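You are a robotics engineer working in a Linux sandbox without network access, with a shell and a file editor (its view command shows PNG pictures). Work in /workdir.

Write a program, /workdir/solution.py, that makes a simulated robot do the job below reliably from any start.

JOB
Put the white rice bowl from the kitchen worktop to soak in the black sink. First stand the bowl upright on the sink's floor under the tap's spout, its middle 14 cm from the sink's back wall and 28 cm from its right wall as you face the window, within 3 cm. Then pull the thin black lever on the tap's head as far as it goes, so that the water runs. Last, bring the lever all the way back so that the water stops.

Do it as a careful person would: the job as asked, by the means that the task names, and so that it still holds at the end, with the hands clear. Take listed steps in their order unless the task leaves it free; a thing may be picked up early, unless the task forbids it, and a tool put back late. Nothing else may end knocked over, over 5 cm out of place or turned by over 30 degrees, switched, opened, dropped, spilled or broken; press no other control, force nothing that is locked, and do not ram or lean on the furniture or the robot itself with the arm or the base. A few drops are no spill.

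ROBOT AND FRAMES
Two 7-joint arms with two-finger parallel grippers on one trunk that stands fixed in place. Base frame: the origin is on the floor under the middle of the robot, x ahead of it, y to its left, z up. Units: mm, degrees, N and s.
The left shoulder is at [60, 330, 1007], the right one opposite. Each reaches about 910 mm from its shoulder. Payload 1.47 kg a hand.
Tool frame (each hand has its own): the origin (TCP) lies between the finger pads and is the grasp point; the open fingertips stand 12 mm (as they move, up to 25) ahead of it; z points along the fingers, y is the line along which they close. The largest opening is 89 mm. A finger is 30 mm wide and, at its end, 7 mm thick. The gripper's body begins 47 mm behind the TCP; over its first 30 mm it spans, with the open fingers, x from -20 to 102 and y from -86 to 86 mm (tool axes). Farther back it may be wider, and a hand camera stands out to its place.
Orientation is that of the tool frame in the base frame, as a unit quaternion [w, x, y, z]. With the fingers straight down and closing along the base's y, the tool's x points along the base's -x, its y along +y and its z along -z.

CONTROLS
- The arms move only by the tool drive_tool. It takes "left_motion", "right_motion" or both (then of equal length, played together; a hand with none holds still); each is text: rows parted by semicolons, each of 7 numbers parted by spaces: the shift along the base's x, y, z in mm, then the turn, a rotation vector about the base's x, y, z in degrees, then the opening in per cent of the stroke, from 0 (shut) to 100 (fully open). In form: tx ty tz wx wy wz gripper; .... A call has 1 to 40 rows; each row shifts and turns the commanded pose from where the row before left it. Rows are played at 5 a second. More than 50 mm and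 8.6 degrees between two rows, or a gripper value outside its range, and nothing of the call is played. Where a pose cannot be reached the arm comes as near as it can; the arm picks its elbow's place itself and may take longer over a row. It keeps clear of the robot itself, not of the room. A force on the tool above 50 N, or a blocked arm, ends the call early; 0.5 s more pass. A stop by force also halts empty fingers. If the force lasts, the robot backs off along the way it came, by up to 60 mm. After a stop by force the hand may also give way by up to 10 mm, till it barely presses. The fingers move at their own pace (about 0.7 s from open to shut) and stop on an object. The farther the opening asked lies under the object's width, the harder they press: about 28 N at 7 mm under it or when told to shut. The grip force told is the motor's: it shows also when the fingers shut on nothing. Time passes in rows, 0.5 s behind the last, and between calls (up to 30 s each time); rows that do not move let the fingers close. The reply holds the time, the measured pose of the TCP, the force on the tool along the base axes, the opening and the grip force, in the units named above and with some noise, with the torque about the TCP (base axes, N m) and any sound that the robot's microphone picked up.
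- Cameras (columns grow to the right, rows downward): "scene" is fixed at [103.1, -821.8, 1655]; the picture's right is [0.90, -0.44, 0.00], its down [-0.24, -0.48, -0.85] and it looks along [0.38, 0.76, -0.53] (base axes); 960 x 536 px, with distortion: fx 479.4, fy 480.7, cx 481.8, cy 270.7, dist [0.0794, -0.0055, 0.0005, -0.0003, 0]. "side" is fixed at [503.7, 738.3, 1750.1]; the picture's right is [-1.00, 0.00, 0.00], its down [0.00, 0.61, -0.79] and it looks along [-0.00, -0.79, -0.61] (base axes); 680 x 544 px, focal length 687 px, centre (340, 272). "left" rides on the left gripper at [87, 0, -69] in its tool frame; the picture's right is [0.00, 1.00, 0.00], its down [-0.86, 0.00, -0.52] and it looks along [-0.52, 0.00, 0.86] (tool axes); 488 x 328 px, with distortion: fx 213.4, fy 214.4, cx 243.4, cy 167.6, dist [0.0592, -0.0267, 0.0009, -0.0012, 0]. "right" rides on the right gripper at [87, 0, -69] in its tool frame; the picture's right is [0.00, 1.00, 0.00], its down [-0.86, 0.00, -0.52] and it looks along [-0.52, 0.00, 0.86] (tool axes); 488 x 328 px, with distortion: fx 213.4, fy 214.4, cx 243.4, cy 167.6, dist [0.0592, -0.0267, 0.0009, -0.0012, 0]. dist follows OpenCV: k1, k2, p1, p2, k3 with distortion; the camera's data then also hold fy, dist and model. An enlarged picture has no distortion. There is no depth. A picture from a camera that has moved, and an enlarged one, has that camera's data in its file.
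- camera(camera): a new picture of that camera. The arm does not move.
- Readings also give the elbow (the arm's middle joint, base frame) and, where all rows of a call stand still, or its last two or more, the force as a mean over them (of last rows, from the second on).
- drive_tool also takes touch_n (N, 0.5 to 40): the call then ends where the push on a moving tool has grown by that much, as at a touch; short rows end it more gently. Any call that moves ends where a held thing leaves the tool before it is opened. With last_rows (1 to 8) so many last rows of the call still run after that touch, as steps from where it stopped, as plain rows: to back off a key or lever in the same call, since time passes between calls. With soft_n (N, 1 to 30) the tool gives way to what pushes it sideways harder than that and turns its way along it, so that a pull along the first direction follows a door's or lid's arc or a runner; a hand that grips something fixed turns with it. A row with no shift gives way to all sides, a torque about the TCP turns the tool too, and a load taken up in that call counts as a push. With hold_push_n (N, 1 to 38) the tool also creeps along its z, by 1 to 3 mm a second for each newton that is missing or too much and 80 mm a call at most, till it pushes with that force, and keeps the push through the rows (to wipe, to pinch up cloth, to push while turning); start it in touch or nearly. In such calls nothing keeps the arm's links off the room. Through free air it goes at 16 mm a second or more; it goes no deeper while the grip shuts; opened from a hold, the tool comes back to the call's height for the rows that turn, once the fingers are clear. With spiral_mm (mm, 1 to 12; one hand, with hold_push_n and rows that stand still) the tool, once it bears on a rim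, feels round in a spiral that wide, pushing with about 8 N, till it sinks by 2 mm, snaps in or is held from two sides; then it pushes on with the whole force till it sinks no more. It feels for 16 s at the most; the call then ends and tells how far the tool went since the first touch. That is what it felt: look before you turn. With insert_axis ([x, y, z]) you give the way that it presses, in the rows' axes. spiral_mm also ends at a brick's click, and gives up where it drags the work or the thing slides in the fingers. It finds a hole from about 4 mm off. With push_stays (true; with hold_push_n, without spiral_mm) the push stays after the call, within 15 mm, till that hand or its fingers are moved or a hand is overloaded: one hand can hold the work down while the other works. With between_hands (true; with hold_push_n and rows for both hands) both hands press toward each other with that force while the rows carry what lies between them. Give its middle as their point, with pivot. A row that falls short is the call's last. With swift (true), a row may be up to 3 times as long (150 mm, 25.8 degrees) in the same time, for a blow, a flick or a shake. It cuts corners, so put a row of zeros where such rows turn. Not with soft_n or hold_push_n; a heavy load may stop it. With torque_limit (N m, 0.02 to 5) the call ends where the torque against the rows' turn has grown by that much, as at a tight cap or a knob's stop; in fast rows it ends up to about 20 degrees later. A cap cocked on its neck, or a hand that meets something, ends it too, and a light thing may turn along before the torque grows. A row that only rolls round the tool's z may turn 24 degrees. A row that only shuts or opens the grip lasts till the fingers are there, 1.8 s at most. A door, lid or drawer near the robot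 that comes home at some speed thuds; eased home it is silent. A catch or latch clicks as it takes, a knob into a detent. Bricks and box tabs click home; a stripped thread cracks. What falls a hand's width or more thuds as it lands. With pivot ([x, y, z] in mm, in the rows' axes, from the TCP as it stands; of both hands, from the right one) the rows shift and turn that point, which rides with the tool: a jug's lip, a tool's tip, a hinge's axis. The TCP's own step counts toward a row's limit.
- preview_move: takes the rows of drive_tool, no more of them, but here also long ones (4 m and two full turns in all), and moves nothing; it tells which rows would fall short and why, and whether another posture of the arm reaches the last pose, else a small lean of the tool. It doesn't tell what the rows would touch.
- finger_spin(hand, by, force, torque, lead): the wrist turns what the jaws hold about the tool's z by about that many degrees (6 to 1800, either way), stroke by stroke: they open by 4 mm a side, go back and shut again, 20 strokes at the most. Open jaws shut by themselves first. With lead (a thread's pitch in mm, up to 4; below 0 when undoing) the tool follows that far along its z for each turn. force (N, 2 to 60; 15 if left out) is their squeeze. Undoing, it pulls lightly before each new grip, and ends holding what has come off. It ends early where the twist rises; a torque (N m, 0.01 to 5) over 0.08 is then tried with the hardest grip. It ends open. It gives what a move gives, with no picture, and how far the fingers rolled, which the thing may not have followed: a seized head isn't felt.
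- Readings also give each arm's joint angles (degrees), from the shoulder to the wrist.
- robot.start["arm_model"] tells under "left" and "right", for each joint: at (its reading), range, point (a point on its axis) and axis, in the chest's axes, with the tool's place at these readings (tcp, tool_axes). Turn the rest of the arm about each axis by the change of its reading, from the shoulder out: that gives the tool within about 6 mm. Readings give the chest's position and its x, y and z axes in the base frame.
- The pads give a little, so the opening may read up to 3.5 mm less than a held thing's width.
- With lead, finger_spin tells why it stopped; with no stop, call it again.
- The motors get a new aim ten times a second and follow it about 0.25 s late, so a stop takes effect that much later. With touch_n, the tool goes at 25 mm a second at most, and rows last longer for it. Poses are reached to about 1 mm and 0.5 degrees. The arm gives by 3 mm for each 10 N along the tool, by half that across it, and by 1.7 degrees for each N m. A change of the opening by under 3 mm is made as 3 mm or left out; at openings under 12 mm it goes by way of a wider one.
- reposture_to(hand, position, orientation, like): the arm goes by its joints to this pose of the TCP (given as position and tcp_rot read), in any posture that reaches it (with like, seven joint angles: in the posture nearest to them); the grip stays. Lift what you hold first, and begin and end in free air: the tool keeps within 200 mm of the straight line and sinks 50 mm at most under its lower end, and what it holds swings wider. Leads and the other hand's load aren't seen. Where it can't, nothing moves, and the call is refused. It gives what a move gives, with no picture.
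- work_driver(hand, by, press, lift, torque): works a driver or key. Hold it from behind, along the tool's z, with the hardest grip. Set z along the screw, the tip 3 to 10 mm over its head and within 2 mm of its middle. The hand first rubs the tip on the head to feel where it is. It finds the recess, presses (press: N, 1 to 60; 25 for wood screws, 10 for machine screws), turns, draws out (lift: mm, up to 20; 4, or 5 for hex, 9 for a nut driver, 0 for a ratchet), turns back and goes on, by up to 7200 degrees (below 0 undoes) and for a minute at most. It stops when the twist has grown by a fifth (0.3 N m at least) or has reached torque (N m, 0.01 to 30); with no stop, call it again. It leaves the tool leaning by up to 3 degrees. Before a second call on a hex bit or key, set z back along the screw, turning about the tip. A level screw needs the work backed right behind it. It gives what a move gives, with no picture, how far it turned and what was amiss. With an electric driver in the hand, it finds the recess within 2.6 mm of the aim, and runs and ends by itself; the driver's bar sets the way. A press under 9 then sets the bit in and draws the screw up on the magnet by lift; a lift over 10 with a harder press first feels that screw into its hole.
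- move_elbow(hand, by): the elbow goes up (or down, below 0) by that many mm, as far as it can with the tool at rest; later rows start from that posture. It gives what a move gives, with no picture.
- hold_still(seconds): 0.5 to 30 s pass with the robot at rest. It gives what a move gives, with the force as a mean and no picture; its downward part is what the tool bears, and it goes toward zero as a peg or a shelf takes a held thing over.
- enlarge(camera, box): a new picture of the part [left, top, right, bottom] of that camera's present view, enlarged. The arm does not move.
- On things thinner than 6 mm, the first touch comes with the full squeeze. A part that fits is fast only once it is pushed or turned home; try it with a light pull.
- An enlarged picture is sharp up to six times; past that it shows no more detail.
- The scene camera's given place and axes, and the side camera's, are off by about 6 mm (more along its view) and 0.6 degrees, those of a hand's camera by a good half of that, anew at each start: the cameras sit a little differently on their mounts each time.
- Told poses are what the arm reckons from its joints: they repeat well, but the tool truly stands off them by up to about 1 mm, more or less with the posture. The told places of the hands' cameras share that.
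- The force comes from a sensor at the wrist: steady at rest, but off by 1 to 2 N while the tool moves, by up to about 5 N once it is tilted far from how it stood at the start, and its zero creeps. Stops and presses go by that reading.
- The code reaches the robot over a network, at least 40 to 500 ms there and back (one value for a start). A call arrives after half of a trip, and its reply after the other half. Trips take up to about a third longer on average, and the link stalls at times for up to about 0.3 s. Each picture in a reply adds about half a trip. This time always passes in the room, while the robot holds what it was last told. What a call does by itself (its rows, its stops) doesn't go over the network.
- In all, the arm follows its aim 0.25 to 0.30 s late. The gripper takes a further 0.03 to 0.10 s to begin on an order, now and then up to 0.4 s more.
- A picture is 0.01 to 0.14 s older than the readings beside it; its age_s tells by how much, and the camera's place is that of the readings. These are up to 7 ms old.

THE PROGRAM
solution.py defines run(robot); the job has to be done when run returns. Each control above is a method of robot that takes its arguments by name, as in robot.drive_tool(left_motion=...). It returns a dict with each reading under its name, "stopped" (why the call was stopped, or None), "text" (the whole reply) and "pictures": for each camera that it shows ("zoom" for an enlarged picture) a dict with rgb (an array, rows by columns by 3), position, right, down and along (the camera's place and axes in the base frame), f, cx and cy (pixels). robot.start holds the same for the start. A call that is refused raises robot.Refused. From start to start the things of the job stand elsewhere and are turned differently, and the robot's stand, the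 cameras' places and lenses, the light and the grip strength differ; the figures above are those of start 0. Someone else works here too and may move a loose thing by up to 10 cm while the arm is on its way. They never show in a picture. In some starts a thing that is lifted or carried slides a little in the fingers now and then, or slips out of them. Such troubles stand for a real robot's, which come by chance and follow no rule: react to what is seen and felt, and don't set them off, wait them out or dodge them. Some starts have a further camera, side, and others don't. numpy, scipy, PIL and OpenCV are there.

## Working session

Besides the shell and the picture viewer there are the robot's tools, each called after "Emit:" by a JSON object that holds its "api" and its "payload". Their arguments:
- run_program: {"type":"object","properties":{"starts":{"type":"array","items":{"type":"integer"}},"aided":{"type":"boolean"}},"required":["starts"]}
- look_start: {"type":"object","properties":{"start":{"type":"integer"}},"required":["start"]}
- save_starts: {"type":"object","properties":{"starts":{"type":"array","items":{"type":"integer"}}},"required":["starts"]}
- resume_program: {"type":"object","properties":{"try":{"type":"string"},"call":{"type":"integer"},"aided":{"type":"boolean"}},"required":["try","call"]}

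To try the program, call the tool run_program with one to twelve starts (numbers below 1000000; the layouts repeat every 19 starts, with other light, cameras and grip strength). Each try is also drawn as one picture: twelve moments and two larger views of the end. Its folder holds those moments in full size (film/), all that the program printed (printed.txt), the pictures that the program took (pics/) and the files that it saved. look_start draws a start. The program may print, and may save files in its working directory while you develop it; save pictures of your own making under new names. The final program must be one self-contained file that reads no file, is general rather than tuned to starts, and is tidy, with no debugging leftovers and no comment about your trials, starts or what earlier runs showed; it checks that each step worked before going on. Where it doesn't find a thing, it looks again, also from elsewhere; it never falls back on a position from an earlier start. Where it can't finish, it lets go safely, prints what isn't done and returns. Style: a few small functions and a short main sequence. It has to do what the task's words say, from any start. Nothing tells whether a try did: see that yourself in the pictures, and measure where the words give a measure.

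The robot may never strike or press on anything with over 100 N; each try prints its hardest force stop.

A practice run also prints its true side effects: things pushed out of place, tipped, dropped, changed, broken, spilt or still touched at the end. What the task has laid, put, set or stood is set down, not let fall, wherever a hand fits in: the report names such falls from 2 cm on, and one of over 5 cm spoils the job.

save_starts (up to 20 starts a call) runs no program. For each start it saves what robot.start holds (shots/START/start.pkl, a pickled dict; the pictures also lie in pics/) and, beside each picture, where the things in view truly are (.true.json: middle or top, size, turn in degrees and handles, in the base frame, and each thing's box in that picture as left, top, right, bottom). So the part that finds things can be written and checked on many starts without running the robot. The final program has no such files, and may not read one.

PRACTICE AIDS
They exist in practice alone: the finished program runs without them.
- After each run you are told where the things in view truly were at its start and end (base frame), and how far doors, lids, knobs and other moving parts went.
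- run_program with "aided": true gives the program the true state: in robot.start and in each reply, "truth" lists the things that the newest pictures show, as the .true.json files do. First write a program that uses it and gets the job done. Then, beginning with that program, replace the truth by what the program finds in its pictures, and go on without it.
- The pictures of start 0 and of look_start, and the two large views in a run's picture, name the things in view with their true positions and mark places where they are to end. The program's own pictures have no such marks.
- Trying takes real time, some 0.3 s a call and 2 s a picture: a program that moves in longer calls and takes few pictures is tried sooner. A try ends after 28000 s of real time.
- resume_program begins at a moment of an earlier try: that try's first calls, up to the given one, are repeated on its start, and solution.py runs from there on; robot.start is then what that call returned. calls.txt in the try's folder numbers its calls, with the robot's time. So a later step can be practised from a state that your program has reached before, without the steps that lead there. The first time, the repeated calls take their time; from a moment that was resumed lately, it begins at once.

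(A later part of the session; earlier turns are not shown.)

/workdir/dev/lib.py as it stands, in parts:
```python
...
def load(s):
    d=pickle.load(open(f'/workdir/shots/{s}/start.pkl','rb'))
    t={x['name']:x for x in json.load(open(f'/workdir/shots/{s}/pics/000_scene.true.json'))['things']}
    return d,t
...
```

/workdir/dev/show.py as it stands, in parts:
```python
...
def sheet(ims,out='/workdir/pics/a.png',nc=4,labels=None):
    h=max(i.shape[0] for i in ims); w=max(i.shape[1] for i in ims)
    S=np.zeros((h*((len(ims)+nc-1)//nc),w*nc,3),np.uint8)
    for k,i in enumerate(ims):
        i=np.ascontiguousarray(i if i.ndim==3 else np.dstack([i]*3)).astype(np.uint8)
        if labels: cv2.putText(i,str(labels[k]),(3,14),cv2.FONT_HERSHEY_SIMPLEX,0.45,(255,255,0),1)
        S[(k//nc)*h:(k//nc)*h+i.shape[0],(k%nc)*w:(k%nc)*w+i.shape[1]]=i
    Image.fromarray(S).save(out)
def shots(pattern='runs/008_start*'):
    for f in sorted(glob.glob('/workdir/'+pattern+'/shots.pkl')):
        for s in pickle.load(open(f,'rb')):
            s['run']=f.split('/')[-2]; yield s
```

```bash
cd /workdir; cat dev/main.py
```

```text
"""Stand the rice bowl under the tap in the sink, run the water and stop it again."""
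from collections import namedtuple

import cv2
import numpy as np
from scipy.spatial.transform import Rotation

# Sizes in mm and degrees. The sink's frame has x toward the window and y to the left;
# its origin lies on the room's floor under the middle of the basin.
WORKTOP, BASIN_FLOOR = 930, 775
BASIN = np.array([200, 340])
GOAL = np.array([BASIN[0] - 140, 280 - BASIN[1], BASIN_FLOOR])
SINK_EDGES = [  # from, to, points; the darker side lies to the left
    ((-222, 345), (-222, -345), 20), ((320, -345), (320, 345), 20),
    ((300, 364), (-205, 364), 15), ((-205, -365), (300, -365), 15),
    ((-194, 320), (-194, -320), 12), ((350, -345), (350, 345), 8)]
BOWL_RADIUS, BOWL_HEIGHT, BOWL_FLARE = 57.5, 57, 27
TAP_HINGE, SPOUT_HEADING = np.array([65, -45, 1171]), 35
LEVER_SLOPE, LEVER_OFFSET, LEVER_GRIP, LEVER_TRAVEL = 32, 18, 64, 40
TAP_EDGES = [  # turns with the lever, slope, offset from the hinge, span, signed radius
    (True, LEVER_SLOPE, LEVER_OFFSET, (15, 75), 4.5), (True, LEVER_SLOPE, LEVER_OFFSET, (15, 75), -4.5),
    (False, -90, 162, (60, 150), 13), (False, -90, 162, (60, 150), -13), (False, -6.5, 0, (50, 130), 13)]

UP = np.array([0.0, 0.0, 1.0])
MOUNT_PLAY = np.array([3, 3, 3, 0.35, 0.35, 0.35])

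Pose = namedtuple('Pose', 'at axes')


class Unfinished(Exception):
    """A step that could not be done."""


# ---------------------------------------------------------------- geometry

def heading(angle):
    angle = np.radians(angle)
    return np.stack([np.cos(angle), np.sin(angle), 0 * angle], -1)


def bearing(way):
    return np.degrees(np.arctan2(way[1], way[0]))


def length(way):
    return np.linalg.norm(way, axis=-1)


def turn(degrees):
    return Rotation.from_rotvec(degrees, degrees=True).as_matrix()


def spin_between(pose, other):
    return Rotation.from_matrix(other.axes @ pose.axes.T).as_rotvec(degrees=True)


def grid(*ranges):
    return np.stack(np.meshgrid(*ranges), -1).reshape(-1, len(ranges)).astype(float)


def tool_axes(toward, lean, camera_side):
    """Fingers leaning from straight down toward a heading, the camera on the given side."""
    z = heading(toward) * np.sin(np.radians(lean)) - UP * np.cos(np.radians(lean))
    y = np.cross(z, camera_side)
    y /= length(y)
    return np.c_[np.cross(y, z), y, z]


def level_frame(place, height):
    """The frame at a place given as x, y and yaw."""
    return Pose(np.r_[place[:2], height], turn(UP * place[2]))


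def behind(pose, distance):
    return Pose(pose.at - pose.axes[:, 2] * distance, pose.axes)


def raised(pose):
    """The pose drawn back along its fingers till they are well above the worktop."""
    return behind(pose, max(WORKTOP + 150 - pose.at[2], 0) / max(-pose.axes[2, 2], 0.5))


def to_base(frame, points):
    return frame.at + points @ frame.axes.T


def to_frame(frame, points):
    return (points - frame.at) @ frame.axes


def ground(points):
    """Height of what lies under points given in the sink's frame."""
    return np.where((abs(points[..., :2]) < BASIN).all(-1), BASIN_FLOOR, WORKTOP)


# ---------------------------------------------------------------- seeing

class View:
    """A picture's edges, sorted by their direction, for matching outlines against."""
    WAYS = 24

    def __init__(self, picture, mount=np.zeros(6)):
        self.picture, self.mount = picture, mount
        grey = cv2.GaussianBlur(cv2.resize(np.float32(picture['rgb']).mean(2), None, fx=2, fy=2), (0, 0), 1.4)
        dx, dy = cv2.Sobel(grey, -1, 1, 0), cv2.Sobel(grey, -1, 0, 1)
        flat = cv2.Canny(np.int16(dx), np.int16(dy), 18, 43, L2gradient=True) == 0
        way = np.arctan2(-dx, dy) * self.WAYS / (2 * np.pi)
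        others = (flat | ((way - k + 1.2) % self.WAYS > 2.4) for k in range(self.WAYS))
        self.gaps = np.stack([cv2.convertScaleAbs(cv2.distanceTransform(np.uint8(o), cv2.DIST_L2, 5), alpha=4) for o in others])
        self.gaps[:, [0, -1]] = self.gaps[:, :, [0, -1]] = 255

    def project(self, points):
        """Column, row and depth of points, allowing for how the camera sits on its mount."""
        p = self.picture
        local = (points - p['position']) @ np.c_[p['right'], p['down'], p['along']]
        local = local - self.mount[..., :3] - np.cross(np.radians(self.mount[..., 3:]), local)
        depth = np.maximum(local[..., 2], 20)
        x, y = local[..., 0] / depth, local[..., 1] / depth
        k1, k2, p1, p2, k3 = p.get('dist', np.zeros(5))
        r = np.minimum(x * x + y * y, 2)
        gain = 1 + r * (k1 + r * (k2 + r * k3))
        x, y = x * gain + 2 * p1 * x * y + p2 * (r + 2 * x * x), y * gain + 2 * p2 * x * y + p1 * (r + 2 * y * y)
        return p['f'] * x + p['cx'], p.get('fy', p['f']) * y + p['cy'], depth

    def support(self, points, tangents, slack):
        """Share of an outline's points that have a like-directed edge within about slack mm."""
        (col, row, depth), (col2, row2, _) = self.project(points), self.project(points + tangents)
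        way = np.round(np.arctan2(row2 - row, col2 - col) * self.WAYS / (2 * np.pi)) % self.WAYS
        cell = np.ravel_multi_index(np.int32([way, 2 * row + 1, 2 * col + 1]), self.gaps.shape, mode='clip')
        gap = self.gaps.take(cell)
        return np.mean((gap < 255) / (1 + (gap / 8 * depth / self.picture['f'] / slack) ** 2), -1)


def climb(score, start, spread, rounds=14):
    """The best score near start, and where it is."""
    random, cover = np.random.default_rng(0), np.diag(np.square(spread))
    for _ in range(rounds):
        steps = random.multivariate_normal(0 * start, cover, 300)
        steps = steps[np.argsort(-score(start + steps))[:30]]
        start, cover = start + steps.mean(0), steps.T @ steps / len(steps)
    return score(start[None])[0], start


def match(views, outline, guesses, spread, slack):
    """Refine the likeliest guesses; gives the best one's support, summed over the views, and its values."""
    def score(values, slack=slack):
        points, tangents = outline(values)
        return sum(view.support(points, tangents, slack) for view in views)

    batches = np.array_split(guesses, len(guesses) // 500 + 1)
    rough = np.concatenate([score(batch, 1.5 * spread[0]) for batch in batches])
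    return max((climb(score, guess, spread) for guess in guesses[np.argsort(-rough)[:5]]), key=lambda fit: fit[0])


def sink_outline(places):
    """The black rim's edges for rows of x, y, yaw."""
    flat = np.concatenate([np.linspace(a, b, n) for a, b, n in SINK_EDGES])
    ways = np.concatenate([[np.sign(np.subtract(b, a))] * n for a, b, n in SINK_EDGES])
    axes = np.stack([heading(places[:, 2]), heading(places[:, 2] + 90)], 1)
    return places[:, None, :3] * [1, 1, 0] + flat @ axes + UP * (WORKTOP + 2), ways @ axes


def bowl_outline(feet):
    """The white rim of upright bowls that stand at these places."""
    ring = heading(np.arange(0, 360, 6))
    return feet[:, None] + UP * BOWL_HEIGHT + ring * BOWL_RADIUS, np.cross(ring, UP)


def tap_outline(taps, eye):
    """The edges of lever, riser and spout as seen from eye, for rows of x, y, heading, lever angle."""
    hinge, level = taps[:, None, :3] * [1, 1, 0] + UP * TAP_HINGE[2], heading(taps[:, 2:3])
    points, tangents = [], []
    for turns, slope, offset, span, radius in TAP_EDGES:
        slope = np.radians(slope + turns * taps[:, 3, None, None])
        way, across = level * np.cos(slope) + UP * np.sin(slope), UP * np.cos(slope) - level * np.sin(slope)
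        line = hinge + across * offset + way * np.linspace(*span, 12)[:, None]
        aside = np.cross(way, line - eye)
        points.append(line + radius * aside / length(aside)[..., None])
        tangents.append(np.broadcast_to(-np.sign(radius) * way, line.shape))
    return np.concatenate(points, 1), np.concatenate(tangents, 1)


def see_sink(views):
    """The sink's frame, roughly, or None."""
    guesses = grid(range(350, 951, 25), range(-800, 801, 25), range(-68, 69, 4))
    support, place = match(views, sink_outline, guesses, (10, 10, 2), 6)
    note('sink', support, place)
    return level_frame(place, 0) if support > 0.25 * len(views) else None


def see_bowl(views, sink, least, near=None):
    """Where the bowl's foot stands on the worktop or in the basin, or None; near is its place in a close view."""
    spots = grid(range(-300, 260, 8), range(-900, 901, 8))
    spots = to_base(sink, np.c_[spots, ground(spots)])
    if near is None:
        support, foot = match(views, bowl_outline, spots, (3, 3, 0), 3)
    else:
        support, foot = match(views, bowl_outline, spots[length(spots - near) < 130], (3, 3, 3), 2)
    note('bowl', support, foot)
    return foot if support > least * len(views) else None


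# ---------------------------------------------------------------- moving

class Hand:
    """One arm with its gripper and camera."""

    def __init__(self, robot, name):
        self.robot, self.name, self.reply = robot, name, robot.start
        self.shoulder = np.add(robot.start['chest position'], robot.start['arm_model'][name]['point'][0])
        self.opening, self.mount = 100, np.zeros(6)

    def read(self, key):
        return np.array(self.reply[f'{self.name}_{key}'], float)

    @property
    def pose(self):
        return Pose(self.read('position'), Rotation.from_quat(np.roll(self.read('tcp_rot'), -1)).as_matrix())

    @property
    def holds(self):
        return self.opening == 0 and self.read('width') > 0.8

    def look(self):
        return View(self.robot.camera(camera=self.name)['pictures'][self.name], self.mount)

    def drive(self, rows, **options):
        """Play rows of shift and turn; False if something stopped them."""
        for first in range(0, len(rows), 40):
            text = ';'.join(' '.join(f'{v:.3f}' for v in (*row, self.opening)) for row in rows[first:first + 40])
            self.reply = self.robot.drive_tool(**{f'{self.name}_motion': text}, **options)
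            if self.reply['stopped']:
                return False
        return True

    def move(self, *poses, step=35, **options):
        """Go straight from pose to pose; True if the hand got to the last."""
        rows = []
        for last, pose in zip((self.pose, *poses), poses):
            shift, spin = pose.at - last.at, spin_between(last, pose)
            count = int(max(length(shift) / step, length(spin) / 7)) + 1
            rows += [np.r_[shift, spin] / count] * count
        return self.drive(rows, **options) and length(self.pose.at - poses[-1].at) < 5

    def jaws(self, opening, **options):
        self.opening = opening
        self.drive(np.zeros((5, 6)), **options)

    def stand_by(self, toward):
        """Take a plain posture high over the worktop: elbow up, fingers down, camera outward."""
        pose = Pose(self.shoulder + heading(toward) * 330 + UP * 280, tool_axes(toward, 0, heading(toward)))
        joints = [toward if self.name == 'right' else -toward, 0, 0, 90, 0, 70, 0]
        quaternion = np.roll(Rotation.from_matrix(pose.axes).as_quat(), 1)
        try:
            self.reply = self.robot.reposture_to(hand=self.name, position=pose.at.tolist(),
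                                                 orientation=quaternion.tolist(), like=[float(j) for j in joints])
        except self.robot.Refused:
            self.move(pose)

    def travel(self, pose):
        """Go up, over and down to a pose; an arm that gets stuck starts afresh from its plain posture."""
        if self.move(raised(self.pose), raised(pose), pose):
            return True
        self.move(raised(self.pose))
        self.stand_by(bearing(pose.at - self.shoulder))
        return self.move(raised(pose), pose)

    def overlook(self, point):
        """Bring the camera high over a point of the worktop, or as near as is easy, and take a picture."""
        way = (point - self.shoulder)[:2]
        high = self.shoulder + heading(bearing(way)) * np.clip(length(way) - 220, 250, 560) + UP * 340
        self.opening = 0
        self.travel(Pose(high, tool_axes(bearing(way), 45, UP)))
        return self.look()


# ---------------------------------------------------------------- finding the sink

def find_sink(hands, views):
    """The sink's rough place, from where the cameras stand or else from higher up."""
    sink = see_sink([views[name] for name in ('scene', 'left', 'right')])
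    for hand in hands:
        if sink is None:
            hand.stand_by(0)
            sink = see_sink([hand.overlook(hand.shoulder + heading(0) * 550), views['scene']])
    if sink is None:
        raise Unfinished('the sink was not found')
    return sink


def measure_sink(hand, sink):
    """Fit the sink's place and the camera's seat on its mount together, from differently turned views."""
    views = [View(hand.robot.start['pictures'][hand.name])]
    spread = np.r_[5, 5, 0.5, MOUNT_PLAY]

    def score(values):
        outline = sink_outline(values)
        for view in views:
            view.mount = values[:, None, 3:]
        return sum(view.support(*outline, 2.5) for view in views) - 0.002 * length(values[:, 3:] / MOUNT_PLAY) ** 2

    for aside in (0, -150, 150):
        views.append(hand.overlook(to_base(sink, np.array([0, aside, 0]))))
        guesses = grid(range(-48, 49, 8), range(-48, 49, 8), range(-3, 4)) + [*sink.at[:2], bearing(sink.axes[:, 0])]
        support, place = match(views[-1:], sink_outline, guesses, (4, 4, 0.5), 5)
        note('survey', support, place)
        support, values = climb(score, np.r_[place, np.zeros(6)], spread, 30)
        hand.mount = views[-1].mount = values[3:]
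        note('calib', support, values, views[-1].support(*sink_outline(values[None]), 2.5))
        if views[-1].support(*sink_outline(values[None]), 2.5) > 0.45:
            return level_frame(values, 0)
    raise Unfinished('the sink could not be measured')


def pick_hand(hands, sink, bowl):
    """The hand with the shorter reach to its work; the other one stands aside."""
    hand, idle = sorted(hands, key=lambda h: length(([to_base(sink, GOAL), bowl] - h.shoulder)[:, :2]).max())
    idle.stand_by(80 * np.sign(idle.shoulder[1]))
    hand.stand_by(bearing(sink.at - hand.shoulder))
    return hand


# ---------------------------------------------------------------- the bowl

def search_bowl(hand, sink):
    """Look over the basin and the worktop round it until the bowl is seen."""
    for spot in ((0, -150), (-150, -450), (0, 150), (-150, 450), (0, -650), (150, -250)):
        bowl = see_bowl([hand.overlook(to_base(sink, np.r_[spot, 0]))], sink, 0.6)
        if bowl is not None:
            return bowl
    raise Unfinished('the bowl was not found standing upright')


def rim_pose(bowl, toward, side):
    """Fingers astride the bowl's wall and in line with it."""
    axes = tool_axes(toward, BOWL_FLARE, heading(toward + 90 * side))
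    return Pose(bowl + UP * BOWL_HEIGHT - heading(toward) * (BOWL_RADIUS - 1.5) + axes[:, 2] * 14, axes)


def choose_grip(hand, sink, bowl):
    """The heading and camera side that keep the hand off walls and tap, and the wrist in easy reach."""
    body = np.r_[grid((-25, 110), (-80, 80), (-47, -100)), grid((-55, 55), (-55, 55), (-150, -210))]
    outward, onward = bearing(bowl - hand.shoulder), bearing(to_base(sink, GOAL) - hand.shoulder)

    def cost(grip):
        pose = rim_pose(bowl, *grip)
        points = to_frame(sink, to_base(pose, body))
        in_wall = np.minimum((abs(points[:, :2]) - BASIN + 15).max(1), WORKTOP + 15 - points[:, 2]).max()
        in_tap = 170 - length(to_frame(sink, behind(pose, 400).at) - TAP_HINGE)
        reach = length((behind(pose, 247).at - hand.shoulder)[:2])
        return 10 * max(in_wall, in_tap, 0) + 2 * max(reach - 540, 240 - reach, 0) + 50 * length(heading(grip[0]) - heading(onward))

    return min(((outward - side * angle, side) for angle in range(0, 181, 10) for side in (1, -1)), key=cost)


def take_bowl(hand, sink, bowl):
    """Close in by stages, making sure at each that the bowl is still there. Gives the grip, or None."""
    grip = choose_grip(hand, sink, bowl)
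    note('grip', *grip)
    hand.opening = 50
    if not hand.travel(behind(rim_pose(bowl, *grip), 120)):
        return None
    for distance, options in ((60, {}), (0, {'step': 5, 'touch_n': 4}), (None, {})):
        seen = see_bowl([hand.look()], sink, 0.55, near=bowl)
        if seen is None or length(seen - bowl) > (25 if distance == 60 else 6):
            return None
        bowl = seen
        if distance is not None and not hand.move(behind(rim_pose(bowl, *grip), distance), **options):
            return None
    hand.jaws(0)
    return (bowl, *grip) if hand.holds else None


def carry_bowl(hand, sink, bowl, toward, side):
    """Carry the bowl low over the worktop and down into the basin, till it hangs just over its place."""
    goal = to_base(sink, GOAL)
    onward = bearing(goal - hand.shoulder)
    clear = to_base(sink, np.clip(to_frame(sink, bowl), GOAL - [30, 150, 0], GOAL + [30, 150, 200]))
    return (hand.move(rim_pose(bowl + UP * 30, toward, side), step=10) and hand.holds
            and hand.move(rim_pose(clear + UP * 30, onward, side), rim_pose(goal + UP * 25, onward, side), step=25))


def let_go(hand):
    """Lower a held bowl till it stands, open the fingers and draw them back."""
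    if hand.holds:
        at, axes = hand.pose
        hand.move(Pose(np.r_[at[:2], BASIN_FLOOR + 35], axes), step=2, touch_n=3)
    hand.jaws(max(hand.opening, 40))
    hand.move(behind(hand.pose, 50), step=15)
    hand.move(behind(hand.pose, 70))


def put_bowl_in_sink(hand, sink, bowl):
    """Bring the bowl to its place, finding it anew whenever it has moved or slipped."""
    goal = to_base(sink, GOAL)
    for _ in range(10):
        bowl = search_bowl(hand, sink) if bowl is None else bowl
        if length(bowl - goal) < 15:
            return
        held = take_bowl(hand, sink, bowl)
        if held and carry_bowl(hand, sink, *held):
            bowl = goal
        let_go(hand)
        bowl = see_bowl([hand.look()], sink, 0.6, near=bowl)
    raise Unfinished('the bowl is not at its place in the sink')


# ---------------------------------------------------------------- the tap

def find_tap(hand, sink):
    """The tap's frame (on the hinge, x along the spout) and how far its lever stands open."""
    hinge, spout = to_base(sink, TAP_HINGE), bearing(sink.axes[:, 0]) + SPOUT_HEADING
    guesses = grid(range(-40, 41, 5), range(-40, 41, 5), (-5, 0, 5), range(0, 41, 5)) + [*hinge[:2], spout, 0]
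    hand.opening = 100
    for toward in spout - np.array([42, 30, 54]):
        hand.travel(Pose(hinge - heading(toward) * 170 + UP * 55, tool_axes(toward, 75, UP)))
        view = hand.look()
        support, tap = match([view], lambda taps: tap_outline(taps, view.picture['position']), guesses, (2, 2, 1, 2), 1.5)
        note('tap', support, tap - [*hinge[:2], spout, 0])
        if support > 0.6:
            return level_frame(tap, hinge[2]), tap[3]
    raise Unfinished('the tap was not found')


def swung(pose, tap, angle):
    """A pose turned about the hinge the way the lever opens."""
    spin = turn(-angle * tap.axes[:, 1])
    return Pose(tap.at + spin @ (pose.at - tap.at), spin @ pose.axes)


def grip_lever(hand, tap, angle):
    """Take the lever near its end. Gives the force and torque read without load, or None."""
    spout, rod = bearing(tap.axes[:, 0]), swung(tap, tap, LEVER_SLOPE)
    middle = to_base(rod, np.array([LEVER_GRIP, 0, LEVER_OFFSET]))
    toward = np.clip(bearing(middle - hand.shoulder), spout - 32, spout + 32)
    grip = swung(Pose(middle, tool_axes(toward, 70, rod.axes[:, 0])), tap, angle)
    hand.opening = 36
    if not (hand.move(behind(grip, 150), behind(grip, 45)) and hand.move(grip, step=5, touch_n=5)):
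        return None
    unloaded = hand.read('force'), hand.read('torque')
    hand.jaws(0, soft_n=2)
    return unloaded if 6 < hand.read('width') < 13 else None


def swing_lever(hand, tap, unloaded, angle, stop):
    """Turn the held lever from an angle to one of its stops. Gives its new angle and whether it bore on that stop."""
    start, way = hand.pose, 1 if stop else -1
    axis = -way * tap.axes[:, 1]
    hand.move(*(swung(start, tap, way * a) for a in np.arange(2, max(way * (stop - angle) - 6, 3), 2)), soft_n=3)
    for _ in range(14):
        force, torque = hand.read('force') - unloaded[0], hand.read('torque') - unloaded[1]
        bears = (np.cross(hand.pose.at - tap.at, force) / 1000 + torque) @ axis < -0.5
        if bears or not hand.holds:
            break
        hand.drive([np.r_[swung(hand.pose, tap, way * 1.5).at - hand.pose.at, axis * 1.5], np.zeros(6)])
    angle += way * spin_between(start, hand.pose) @ axis
    hand.jaws(0, soft_n=3)
    note('swung', angle, bears)
    return angle, bears and way * (stop - angle) < 4


def run_water(hand, sink):
    """Pull the lever to its stop and bring it back, till it is also seen to stand shut."""
    pulled = shut = False
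    for _ in range(5):
        tap, angle = find_tap(hand, sink)
        if pulled and shut and angle < 4:
            return
        unloaded = grip_lever(hand, tap, angle)
        if unloaded and not pulled:
            angle, pulled = swing_lever(hand, tap, unloaded, angle, LEVER_TRAVEL)
        shut = unloaded and hand.holds and swing_lever(hand, tap, unloaded, angle, 0)[1]
        hand.jaws(36)
        hand.move(behind(hand.pose, 45), step=15)
        hand.move(behind(hand.pose, 105))
    raise Unfinished('the lever was not brought all the way back' if pulled else 'the lever was not pulled all the way')


# ---------------------------------------------------------------- the job

def get_ready(robot, hands):
    """Find the sink and the bowl, and the hand that is to do the work."""
    views = {name: View(picture) for name, picture in robot.start['pictures'].items()}
    sink = find_sink(hands, views)
    bowl = see_bowl(views.values(), sink, 0.37)
    if bowl is None:
        bowl = search_bowl(pick_hand(hands, sink, sink.at), sink)
    hand = pick_hand(hands, sink, bowl)
    return hand, measure_sink(hand, sink), bowl


def run(robot):
    hands = [Hand(robot, 'left'), Hand(robot, 'right')]
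    try:
        hand, sink, bowl = get_ready(robot, hands)
        for _ in range(2):
            put_bowl_in_sink(hand, sink, bowl)
            run_water(hand, sink)
            bowl = search_bowl(hand, sink)
            note('final', to_frame(sink, bowl) - GOAL)
            if length(to_frame(sink, bowl) - GOAL) < 25:
                return
        raise Unfinished('the bowl did not stay at its place')
    except (Unfinished, robot.Refused) as reason:
        print('Not done:', reason)
        for hand in hands:
            if hand.holds:
                let_go(hand)
```

```bash
cd /workdir; cat dev/harness.py; echo ------; cat dev/inject2.py; echo -----; cat dev/rep.py; ls runs | tail -30
```

```text
# ---- development harness
import pickle, time, traceback
np.set_printoptions(suppress=True, precision=2, linewidth=220)
_LOG = open('log.txt', 'w')
def note(*a):
    print('  NOTE', *[np.round(x, 2) if not isinstance(x, str) else x for x in a], file=_LOG, flush=True)
def _things(r):
    t = r.get('truth') or []
    return {x['name']: x for x in (t['things'] if isinstance(t, dict) else t)}
class _Spy:
    def __init__(s, robot): s._r = robot; s.start = robot.start; s.Refused = robot.Refused; s.shots = []; s.n = 0; s.last = robot.start
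    def __getattr__(s, name):
        def call(**kw):
            s.n += 1
            try: r = getattr(s._r, name)(**kw)
            except s._r.Refused as e:
                print(s.n, name, 'REFUSED', e, file=_LOG, flush=True); raise
            h = kw.get('hand') or kw.get('camera') or ('left' if 'left_motion' in kw else 'right')
            t = _things(r); b = t.get('rice bowl'); l = t.get('kitchen tap lever')
            tr = (b and (b['centre'], b['tilt']), l and l['now'])
            if name == 'camera':
                s.shots.append(dict(n=s.n, pic=r['pictures'][h], truth=t, cam=h, pose=(s.last.get(h + '_position'), s.last.get(h + '_tcp_rot'))))
                print(s.n, 'camera', h, 't', r.get('t'), tr, file=_LOG, flush=True)
            elif h + '_position' in r:
                s.last = r
                o = {k: v for k, v in kw.items() if not k.endswith('motion') and k not in ('position', 'orientation', 'like', 'hand')}
                extra = [(k, str(v)[:90]) for k, v in r.items() if not k.startswith(('left_', 'right_', 'chest', 'pictures', 'arm_model', 'stopped')) and k not in ('t', 'text', 'truth') and v is not None and 'allow' not in k]
                g = lambda k: np.array(r[h + '_' + k])
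                print(s.n, name[:5], h, kw.get(h + '_motion', '').count(';') + 1, o, 't', r['t'], 'p', g('position'), 'F', g('force'), 'w', g('width'), 'q', g('joint angles').round().astype(int), 'el', g('elbow').round().astype(int), tr if t else '', r['stopped'] or '', extra or '', file=_LOG, flush=True)
            return r
        return call
_run = run
def run(robot):
    spy = _Spy(robot)
    try: _run(spy)
    except Exception: traceback.print_exc(); traceback.print_exc(file=_LOG)
    pickle.dump(dict(shots=spy.shots, start={k: v for k, v in robot.start.items()}), open('shots.pkl', 'wb'))
    _LOG.flush()
------


# ---- test only: try the fallbacks
import zlib
_run2 = run
def run(robot):
    global see_sink, see_bowl
    key = zlib.crc32(robot.start['pictures']['scene']['rgb'].tobytes())
    robot.start['pictures'].pop('side', None)
    s0, b0, n = see_sink, see_bowl, dict(s=0, b=0, done=False)
    def see_sink(v):
        n['s'] += 1
        r = s0(v)
        return None if n['s'] <= key % 3 else r
    def see_bowl(*a, **k):
        n['b'] += 1
        r = b0(*a, **k)
        return None if n['b'] == 1 and key // 3 % 2 else r
    drive = Hand.drive
    def inj(self, rows, **options):
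        if not n['done'] and self.holds and len(rows) > 10 and not options and self.read('width') < 12:
            n['done'] = True
            k = 2 + key // 6 % 7
            drive(self, rows[:k]); note('INJECT', k, len(rows), self.pose.at)
            self.jaws(45); self.jaws(0)
            return False
        return drive(self, rows, **options)
    Hand.drive = inj
    note('MODE', key % 3, key // 3 % 2)
    _run2(robot)
-----
import sys,glob,re,pickle,numpy as np
for d in sorted(glob.glob(f'/workdir/runs/{sys.argv[1]}_start*'),key=lambda d:int(d.split('start')[-1])):
    L=open(d+'/log.txt').read().splitlines()
    def short(l):
        l=l[7:]
        if l.startswith('calib'): return 'calib '+l.split('[')[-1].strip(' ]')
        if l.startswith(('tap','final')): return l
        return l.split('[')[0].replace('bowl','b')
    print(d.split('/')[-1], re.sub(r'\s+',' ',' '.join(short(l) for l in L if 'NOTE' in l and 'NOTE lever' not in l)), open(d+'/printed.txt').read()[:200].strip())
    for l in L:
        if ('stopped' in l and 'as much as was asked' not in l) or 'reach' in l or 'REFUSED' in l or 'Error' in l or l.rstrip().endswith(')]'): print('     ',l[:110],'...',l[l.find(' el ')+20:][:330])
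011_start104
011_start105
011_start106
011_start107
011_start108
011_start109
011_start110
011_start111
012_start0
012_start10
012_start15
012_start2
012_start4
012_start5
012_start7
012_start9
013_start0
014_start0
015_start4
016_start0
017_start0
017_start1
017_start10
017_start15
017_start16
017_start3
017_start4
017_start6
017_start8
017_start9
```

```bash
cd /workdir; for s in 3 4 6 15 16; do echo == $s; grep -n "NOTE" runs/017_start$s/log.txt | cut -c1-90 | head -40; done
```

```text
== 3
1:  NOTE MODE 1 0
2:  NOTE sink 1.47 [648.46 217.84   0.3 ]
6:  NOTE sink 1.46 [650.94 212.12   0.3 ]
7:  NOTE bowl 1.55 [ 423.26 -243.39  930.  ]
12:  NOTE survey 0.66 [649.94 211.91   0.32]
13:  NOTE calib 1.34 [647.46 215.56   0.46  -2.94   2.87  -5.82  -0.    -0.1   -0.16] [0.7
14:  NOTE grip -37.66 -1
17:  NOTE bowl 0.98 [ 422.69 -245.08  929.52]
20:  NOTE bowl 0.84 [ 422.68 -245.06  928.53]
23:  NOTE bowl 0.8 [ 422.49 -244.64  928.12]
27:  NOTE INJECT 4 23 [ 453.9 -147.6 1001. ]
35:  NOTE bowl 0.65 [ 498.27 -177.86  929.35]
36:  NOTE grip -19.22 -1
39:  NOTE bowl 0.62 [ 494.26 -177.1   932.18]
42:  NOTE bowl 0.56 [ 498.12 -177.83  925.21]
47:  NOTE bowl 0.65 [ 497.93 -176.07  933.14]
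48:  NOTE grip -19.14 -1
51:  NOTE bowl 0.63 [ 495.44 -177.16  931.82]
54:  NOTE bowl 0.56 [ 498.76 -177.96  924.49]
59:  NOTE bowl 0.65 [ 494.67 -177.57  934.86]
60:  NOTE grip -19.44 -1
63:  NOTE bowl 0.63 [ 496.21 -177.31  930.4 ]
66:  NOTE bowl 0.56 [ 498.17 -177.86  925.48]
69:  NOTE bowl 0.48 [ 500.52 -177.85  922.72]
74:  NOTE bowl 0.61 [ 503.56 -171.6   927.74]
75:  NOTE grip -18.53 -1
78:  NOTE bowl 0.62 [ 496.07 -176.53  933.75]
81:  NOTE bowl 0.57 [ 498.83 -177.67  925.55]
86:  NOTE bowl 0.66 [ 497.05 -177.98  929.29]
87:  NOTE grip -19.3 -1
90:  NOTE bowl 0.61 [ 505.11 -171.01  927.01]
93:  NOTE bowl 0.57 [ 498.01 -177.58  925.9 ]
98:  NOTE bowl 0.64 [ 493.08 -179.17  938.18]
99:  NOTE grip -19.63 -1
102:  NOTE bowl 0.63 [ 494.92 -177.21  931.34]
105:  NOTE bowl 0.57 [ 499.76 -177.77  924.3 ]
110:  NOTE bowl 0.65 [ 493.28 -178.12  937.34]
111:  NOTE grip -19.56 -1
114:  NOTE bowl 0.62 [ 491.92 -177.09  935.7 ]
117:  NOTE bowl 0.57 [ 496.42 -177.51  928.02]
== 4
1:  NOTE MODE 0 0
2:  NOTE sink 1.68 [794.63 266.56  -0.3 ]
3:  NOTE bowl 1.57 [ 605.68 -200.15  930.  ]
8:  NOTE survey 0.54 [794.11 263.04  -0.08]
9:  NOTE calib 1.32 [795.09 265.44   0.1    1.94  -0.89   9.57  -0.21   0.16  -0.13] [0.74
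10:  NOTE grip -34.17 -1
13:  NOTE bowl 0.97 [ 607.39 -195.36  927.29]
16:  NOTE bowl 0.86 [ 607.36 -194.78  927.13]
19:  NOTE bowl 0.79 [ 607.19 -194.85  926.95]
23:  NOTE INJECT 7 22 [ 679.7  -42.6 1000.9]
31:  NOTE bowl 0.2 [650.26 -81.01 929.18]
34:  NOTE bowl 0.8 [722.17 -15.79 775.  ]
35:  NOTE grip -67.57 1
38:  NOTE bowl 0.67 [721.81 -15.66 780.69]
41:  NOTE bowl 0.56 [720.15  -9.51 785.25]
46:  NOTE bowl 0.69 [721.6  -13.65 782.12]
47:  NOTE grip -67.45 1
50:  NOTE bowl 0.66 [721.49 -15.58 779.29]
53:  NOTE bowl 0.56 [720.16 -10.8  784.62]
58:  NOTE bowl 0.7 [721.78 -13.61 784.26]
59:  NOTE grip -57.44 1
62:  NOTE bowl 0.68 [721.1  -14.83 781.09]
65:  NOTE bowl 0.54 [722.06 -17.9  777.34]
70:  NOTE bowl 0.72 [721.55 -14.1  782.86]
71:  NOTE grip -67.48 1
74:  NOTE bowl 0.67 [720.72 -16.1  778.09]
77:  NOTE bowl 0.56 [719.98  -9.61 784.83]
82:  NOTE bowl 0.68 [721.04 -14.24 783.43]
83:  NOTE grip -57.51 1
86:  NOTE bowl 0.68 [721.18 -15.6  780.09]
89:  NOTE bowl 0.55 [722.14 -17.3  778.08]
94:  NOTE bowl 0.72 [720.96 -14.64 782.08]
95:  NOTE grip -67.54 1
98:  NOTE bowl 0.67 [721.38 -15.44 780.2 ]
101:  NOTE bowl 0.55 [721.66 -17.48 775.6 ]
104:  NOTE bowl 0.47 [721.02 -20.32 773.64]
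109:  NOTE bowl 0.66 [721.76 -14.95 781.68]
110:  NOTE grip -67.53 1
113:  NOTE bowl 0.67 [721.02 -15.23 780.62]
116:  NOTE bowl 0.56 [720.5  -10.19 784.96]
== 6
1:  NOTE MODE 0 1
2:  NOTE sink 1.39 [643.6  215.24  -0.22]
3:  NOTE bowl 1.64 [ 394.17 -250.85  930.  ]
8:  NOTE bowl 0.71 [ 398.72 -253.4   930.  ]
13:  NOTE survey 0.79 [646.15 213.91  -0.14]
14:  NOTE calib 1.39 [644.88 215.28  -0.19  -0.92   2.47  -1.01   0.12   0.01  -0.02] [0.7
15:  NOTE grip -29.85 -1
18:  NOTE bowl 0.98 [ 396.89 -255.76  928.41]
21:  NOTE bowl 0.81 [ 481.33 -286.48  928.86]
26:  NOTE bowl 0.94 [ 481.79 -286.79  929.69]
27:  NOTE grip -45.63 -1
30:  NOTE bowl 0.98 [ 483.67 -286.12  928.8 ]
33:  NOTE bowl 0.86 [ 484.2  -286.84  927.9 ]
36:  NOTE bowl 0.71 [ 479.78 -284.63  929.71]
40:  NOTE INJECT 6 22 [ 528.7 -125.4 1002.7]
48:  NOTE bowl 0.24 [ 477.72 -206.6   934.74]
51:  NOTE bowl 0.65 [ 574.67 -157.52  930.  ]
52:  NOTE grip -33.44 -1
55:  NOTE bowl 0.5 [ 583.92 -166.85  912.83]
60:  NOTE bowl 0.51 [ 581.54 -165.93  915.39]
63:  NOTE bowl 0.66 [ 574.45 -157.97  930.  ]
64:  NOTE grip -33.48 -1
67:  NOTE bowl 0.5 [ 612.14 -152.53  908.89]
72:  NOTE bowl 0.49 [ 579.16 -164.67  919.94]
75:  NOTE bowl 0.65 [ 575.41 -157.24  930.  ]
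76:  NOTE grip -33.38 -1
79:  NOTE bowl 0.51 [ 610.15 -152.9   909.66]
84:  NOTE bowl 0.51 [ 584.98 -167.46  910.81]
87:  NOTE bowl 0.63 [ 574.39 -157.47  930.  ]
88:  NOTE grip -33.45 -1
91:  NOTE bowl 0.52 [ 620.88 -150.25  902.37]
96:  NOTE bowl 0.51 [ 592.12 -171.94  898.74]
99:  NOTE bowl 0.64 [ 573.7  -158.28  930.  ]
100:  NOTE grip -33.54 -1
103:  NOTE bowl 0.5 [ 604.48 -153.58  914.01]
108:  NOTE bowl 0.53 [ 589.1  -169.7   903.16]
111:  NOTE bowl 0.64 [ 574.45 -157.68  930.  ]
112:  NOTE grip -33.46 -1
115:  NOTE bowl 0.5 [ 612.36 -152.79  908.88]
120:  NOTE bowl 0.5 [ 572.25 -158.9   933.14]
== 15
1:  NOTE MODE 1 1
2:  NOTE sink 1.32 [639.81 410.08  -0.31]
6:  NOTE sink 1.39 [642.31 419.    -0.31]
7:  NOTE bowl 1.77 [418.88 -33.89 930.  ]
12:  NOTE bowl 0.96 [417.05 -23.9  930.  ]
17:  NOTE survey 0.84 [642.89 419.5   -0.31]
18:  NOTE calib 1.53 [644.86 415.87   0.16   4.15  -0.24   2.7    0.09  -0.06  -0.35] [0.7
19:  NOTE grip 5.24 -1
22:  NOTE bowl 0.94 [419.2  -27.46 929.  ]
25:  NOTE bowl 0.93 [445.28 -58.71 928.58]
30:  NOTE bowl 0.94 [462.75 -80.06 929.1 ]
31:  NOTE grip 4.47 -1
34:  NOTE bowl 0.98 [463.12 -80.05 929.03]
37:  NOTE bowl 0.89 [462.67 -80.15 928.39]
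40:  NOTE bowl 0.78 [463.35 -79.89 928.04]
44:  NOTE INJECT 6 24 [ 498.2   32.  1000.9]
52:  NOTE bowl 0.6 [554.87  40.71 930.95]
53:  NOTE grip -0.33 -1
56:  NOTE bowl 0.56 [549.62  31.85 926.32]
59:  NOTE bowl 0.48 [550.51  32.07 924.06]
64:  NOTE bowl 0.57 [557.73  41.29 928.13]
67:  NOTE bowl 0.72 [549.46  28.54 930.  ]
68:  NOTE grip -1.65 -1
71:  NOTE bowl 0.56 [557.86  43.17 929.2 ]
74:  NOTE bowl 0.5 [549.6   31.72 925.64]
79:  NOTE bowl 0.58 [548.73  31.17 928.34]
82:  NOTE bowl 0.7 [548.86  33.45 930.  ]
83:  NOTE grip -1.26 -1
86:  NOTE bowl 0.54 [550.39  31.47 925.19]
91:  NOTE bowl 0.58 [553.38  37.01 931.21]
94:  NOTE bowl 0.71 [549.43  28.51 930.  ]
95:  NOTE grip -1.65 -1
98:  NOTE bowl 0.55 [556.63  41.82 929.87]
103:  NOTE bowl 0.59 [551.22  31.29 924.66]
106:  NOTE bowl 0.69 [549.62  28.86 930.  ]
107:  NOTE grip -1.61 -1
110:  NOTE bowl 0.55 [558.46  43.13 928.54]
113:  NOTE bowl 0.51 [549.61  32.18 925.53]
118:  NOTE bowl 0.57 [557.09  39.61 928.47]
121:  NOTE bowl 0.72 [548.8   28.59 930.  ]
== 16
1:  NOTE MODE 1 0
2:  NOTE sink 1.68 [643.54  12.97  -0.01]
6:  NOTE sink 1.2 [644.96  15.04  -0.28]
7:  NOTE bowl 1.61 [ 417.98 -433.35  930.  ]
12:  NOTE survey 0.58 [645.36   9.17   0.01]
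13:  NOTE calib 1.39 [643.39  12.99   0.19  -0.84   1.39   6.08  -0.06  -0.09  -0.08] [0.7
14:  NOTE grip 23.9 -1
17:  NOTE bowl 0.98 [ 419.29 -430.1   929.95]
20:  NOTE bowl 0.99 [ 403.01 -472.95  929.23]
25:  NOTE bowl 0.99 [ 396.84 -488.35  930.02]
26:  NOTE grip 24.82 -1
29:  NOTE bowl 0.98 [ 396.65 -488.38  929.91]
32:  NOTE bowl 0.89 [ 396.65 -488.9   929.76]
35:  NOTE bowl 0.68 [ 396.45 -489.93  930.01]
39:  NOTE INJECT 8 26 [ 481.7 -371.9 1003.6]
47:  NOTE bowl 0.22 [ 369.9  -366.62  928.77]
50:  NOTE bowl 0.66 [ 534.79 -364.81  930.  ]
51:  NOTE grip 25.81 -1
54:  NOTE bowl 0.53 [ 541.55 -341.13  929.25]
59:  NOTE bowl 0.57 [ 537.78 -352.46  932.44]
62:  NOTE bowl 0.67 [ 534.37 -364.34  930.  ]
63:  NOTE grip 25.86 -1
66:  NOTE bowl 0.52 [ 540.14 -344.4   931.08]
71:  NOTE bowl 0.56 [ 539.47 -349.65  930.3 ]
74:  NOTE bowl 0.66 [ 534.71 -364.32  930.  ]
75:  NOTE grip 25.86 -1
78:  NOTE bowl 0.53 [ 541.63 -341.04  929.17]
83:  NOTE bowl 0.56 [ 540.11 -348.82  928.72]
86:  NOTE bowl 0.67 [ 533.58 -361.38  930.  ]
87:  NOTE grip 26.21 -1
90:  NOTE bowl 0.52 [ 539.79 -344.16  930.77]
95:  NOTE bowl 0.58 [ 539.78 -349.64  929.88]
98:  NOTE bowl 0.69 [ 535.03 -365.55  930.  ]
99:  NOTE grip 25.72 -1
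102:  NOTE bowl 0.52 [ 540.66 -342.81  930.33]
107:  NOTE bowl 0.56 [ 537.84 -351.62  932.3 ]
110:  NOTE bowl 0.67 [ 533.96 -360.64  930.  ]
111:  NOTE grip 26.3 -1
114:  NOTE bowl 0.52 [ 540.57 -343.13  930.56]
119:  NOTE bowl 0.57 [ 540.21 -349.62  928.96]
```

```bash
cd /workdir; for s in 3 4 6 15 16; do echo == $s; grep "camera" runs/017_start$s/log.txt | cut -c1-120 | tail -2; done; cat dev/off.py; cat dev/show.py; cat dev/t10.py | head -30; python3 - <<'E'
import pickle
d=pickle.load(open('/workdir/runs/017_start6/shots.pkl','rb'))
s=d['shots'][-1]
print(s['truth']['rice bowl'])
print(s['pic'].keys())
E
```

```text
== 3
94 camera left t None (([495.0, -176.0, 962.0], 7), -0.0)
98 camera left t None (([495.0, -176.0, 962.0], 7), -0.0)
== 4
94 camera left t None (([722.0, -20.0, 807.0], 7), -0.0)
98 camera left t None (([722.0, -20.0, 807.0], 7), -0.0)
== 6
92 camera left t None (([575.0, -158.0, 964.0], 12), -0.0)
96 camera left t None (([575.0, -158.0, 964.0], 12), -0.0)
== 15
99 camera left t None (([549.0, 33.0, 963.0], 9), -0.0)
103 camera left t None (([549.0, 33.0, 963.0], 9), -0.0)
== 16
91 camera right t None (([534.0, -357.0, 964.0], 13), -0.0)
95 camera right t None (([534.0, -357.0, 964.0], 13), -0.0)
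import sys,glob,pickle,time; sys.path.insert(0,'/workdir/dev')
from show import sheet,shots,load
import main as M
from main import *
NOTES=[]
M.note=lambda *a: NOTES.append(a)
np.set_printoptions(suppress=True,precision=2,linewidth=200)
def truesink(k): return Pose(np.array([*k['top'][:2],0.]),turn(UP*(k['yaw']+90)))
def things(r):
    t=r.get('truth') or []
    return {x['name']:x for x in (t['things'] if isinstance(t,dict) else t)}
def draw(view,pts,scale=1,col=(255,0,0),im=None):
    if im is None: im=cv2.resize(view.picture['rgb'],None,fx=scale,fy=scale,interpolation=cv2.INTER_CUBIC)
    c,r,_=view.project(pts)
    for a,b in zip(c.ravel(),r.ravel()): cv2.circle(im,(int((a+.5)*scale),int((b+.5)*scale)),1,col,-1)
    return im
import sys; sys.path.insert(0,'/workdir/dev')
from lib import *
import glob
def sheet(ims,out='/workdir/pics/a.png',nc=4,labels=None):
    h=max(i.shape[0] for i in ims); w=max(i.shape[1] for i in ims)
    S=np.zeros((h*((len(ims)+nc-1)//nc),w*nc,3),np.uint8)
    for k,i in enumerate(ims):
        i=np.ascontiguousarray(i if i.ndim==3 else np.dstack([i]*3)).astype(np.uint8)
        if labels: cv2.putText(i,str(labels[k]),(3,14),cv2.FONT_HERSHEY_SIMPLEX,0.45,(255,255,0),1)
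        S[(k//nc)*h:(k//nc)*h+i.shape[0],(k%nc)*w:(k%nc)*w+i.shape[1]]=i
    Image.fromarray(S).save(out)
def shots(pattern='runs/008_start*'):
    for f in sorted(glob.glob('/workdir/'+pattern+'/shots.pkl')):
        for s in pickle.load(open(f,'rb')):
            s['run']=f.split('/')[-2]; yield s
from off import *
import re
def mount(d): return np.array(re.search(r'calib \S+ \[(.*?)\]',open(d+'/log.txt').read()).group(1).split(),float)
if __name__=='__main__':
  ims=[]
  for d in sorted(glob.glob('/workdir/runs/010_start*')):
    S=pickle.load(open(d+'/shots.pkl','rb')); k=things(S['start'])['kitchen sink']
    print(d[-7:],mount(d)[:3]-[*k['top'][:2],k['yaw']+90])
    ims.append(cv2.resize(S['shots'][-3]['pic']['rgb'][20:220,140:340],(480,480),interpolation=cv2.INTER_CUBIC))
  sheet(ims)
{'name': 'rice bowl', 'centre': [575.0, -158.0, 964.0], 'size': [116.0, 116.0, 57.0], 'yaw': 103.0, 'tilt': 12, 'foot_top_z': [921.0, 1006.0]}
dict_keys(['position', 'right', 'down', 'along', 'f', 'cx', 'cy', 'fy', 'dist', 'model', 'age_s', 'rgb'])
```

```bash
cd /workdir/dev; cp main.py main_v3.py; python3 - <<'E'
from off import *
ims=[];lab=[]
for s in (3,4,6,15,16):
    S=pickle.load(open(f'/workdir/runs/017_start{s}/shots.pkl','rb'))['shots']
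    for x in S[-3:]:
        ims.append(x['pic']['rgb']); lab.append(f"{s} n{x['n']}")
sheet(ims,nc=3,labels=lab)
E
```

```text
(no output)
```

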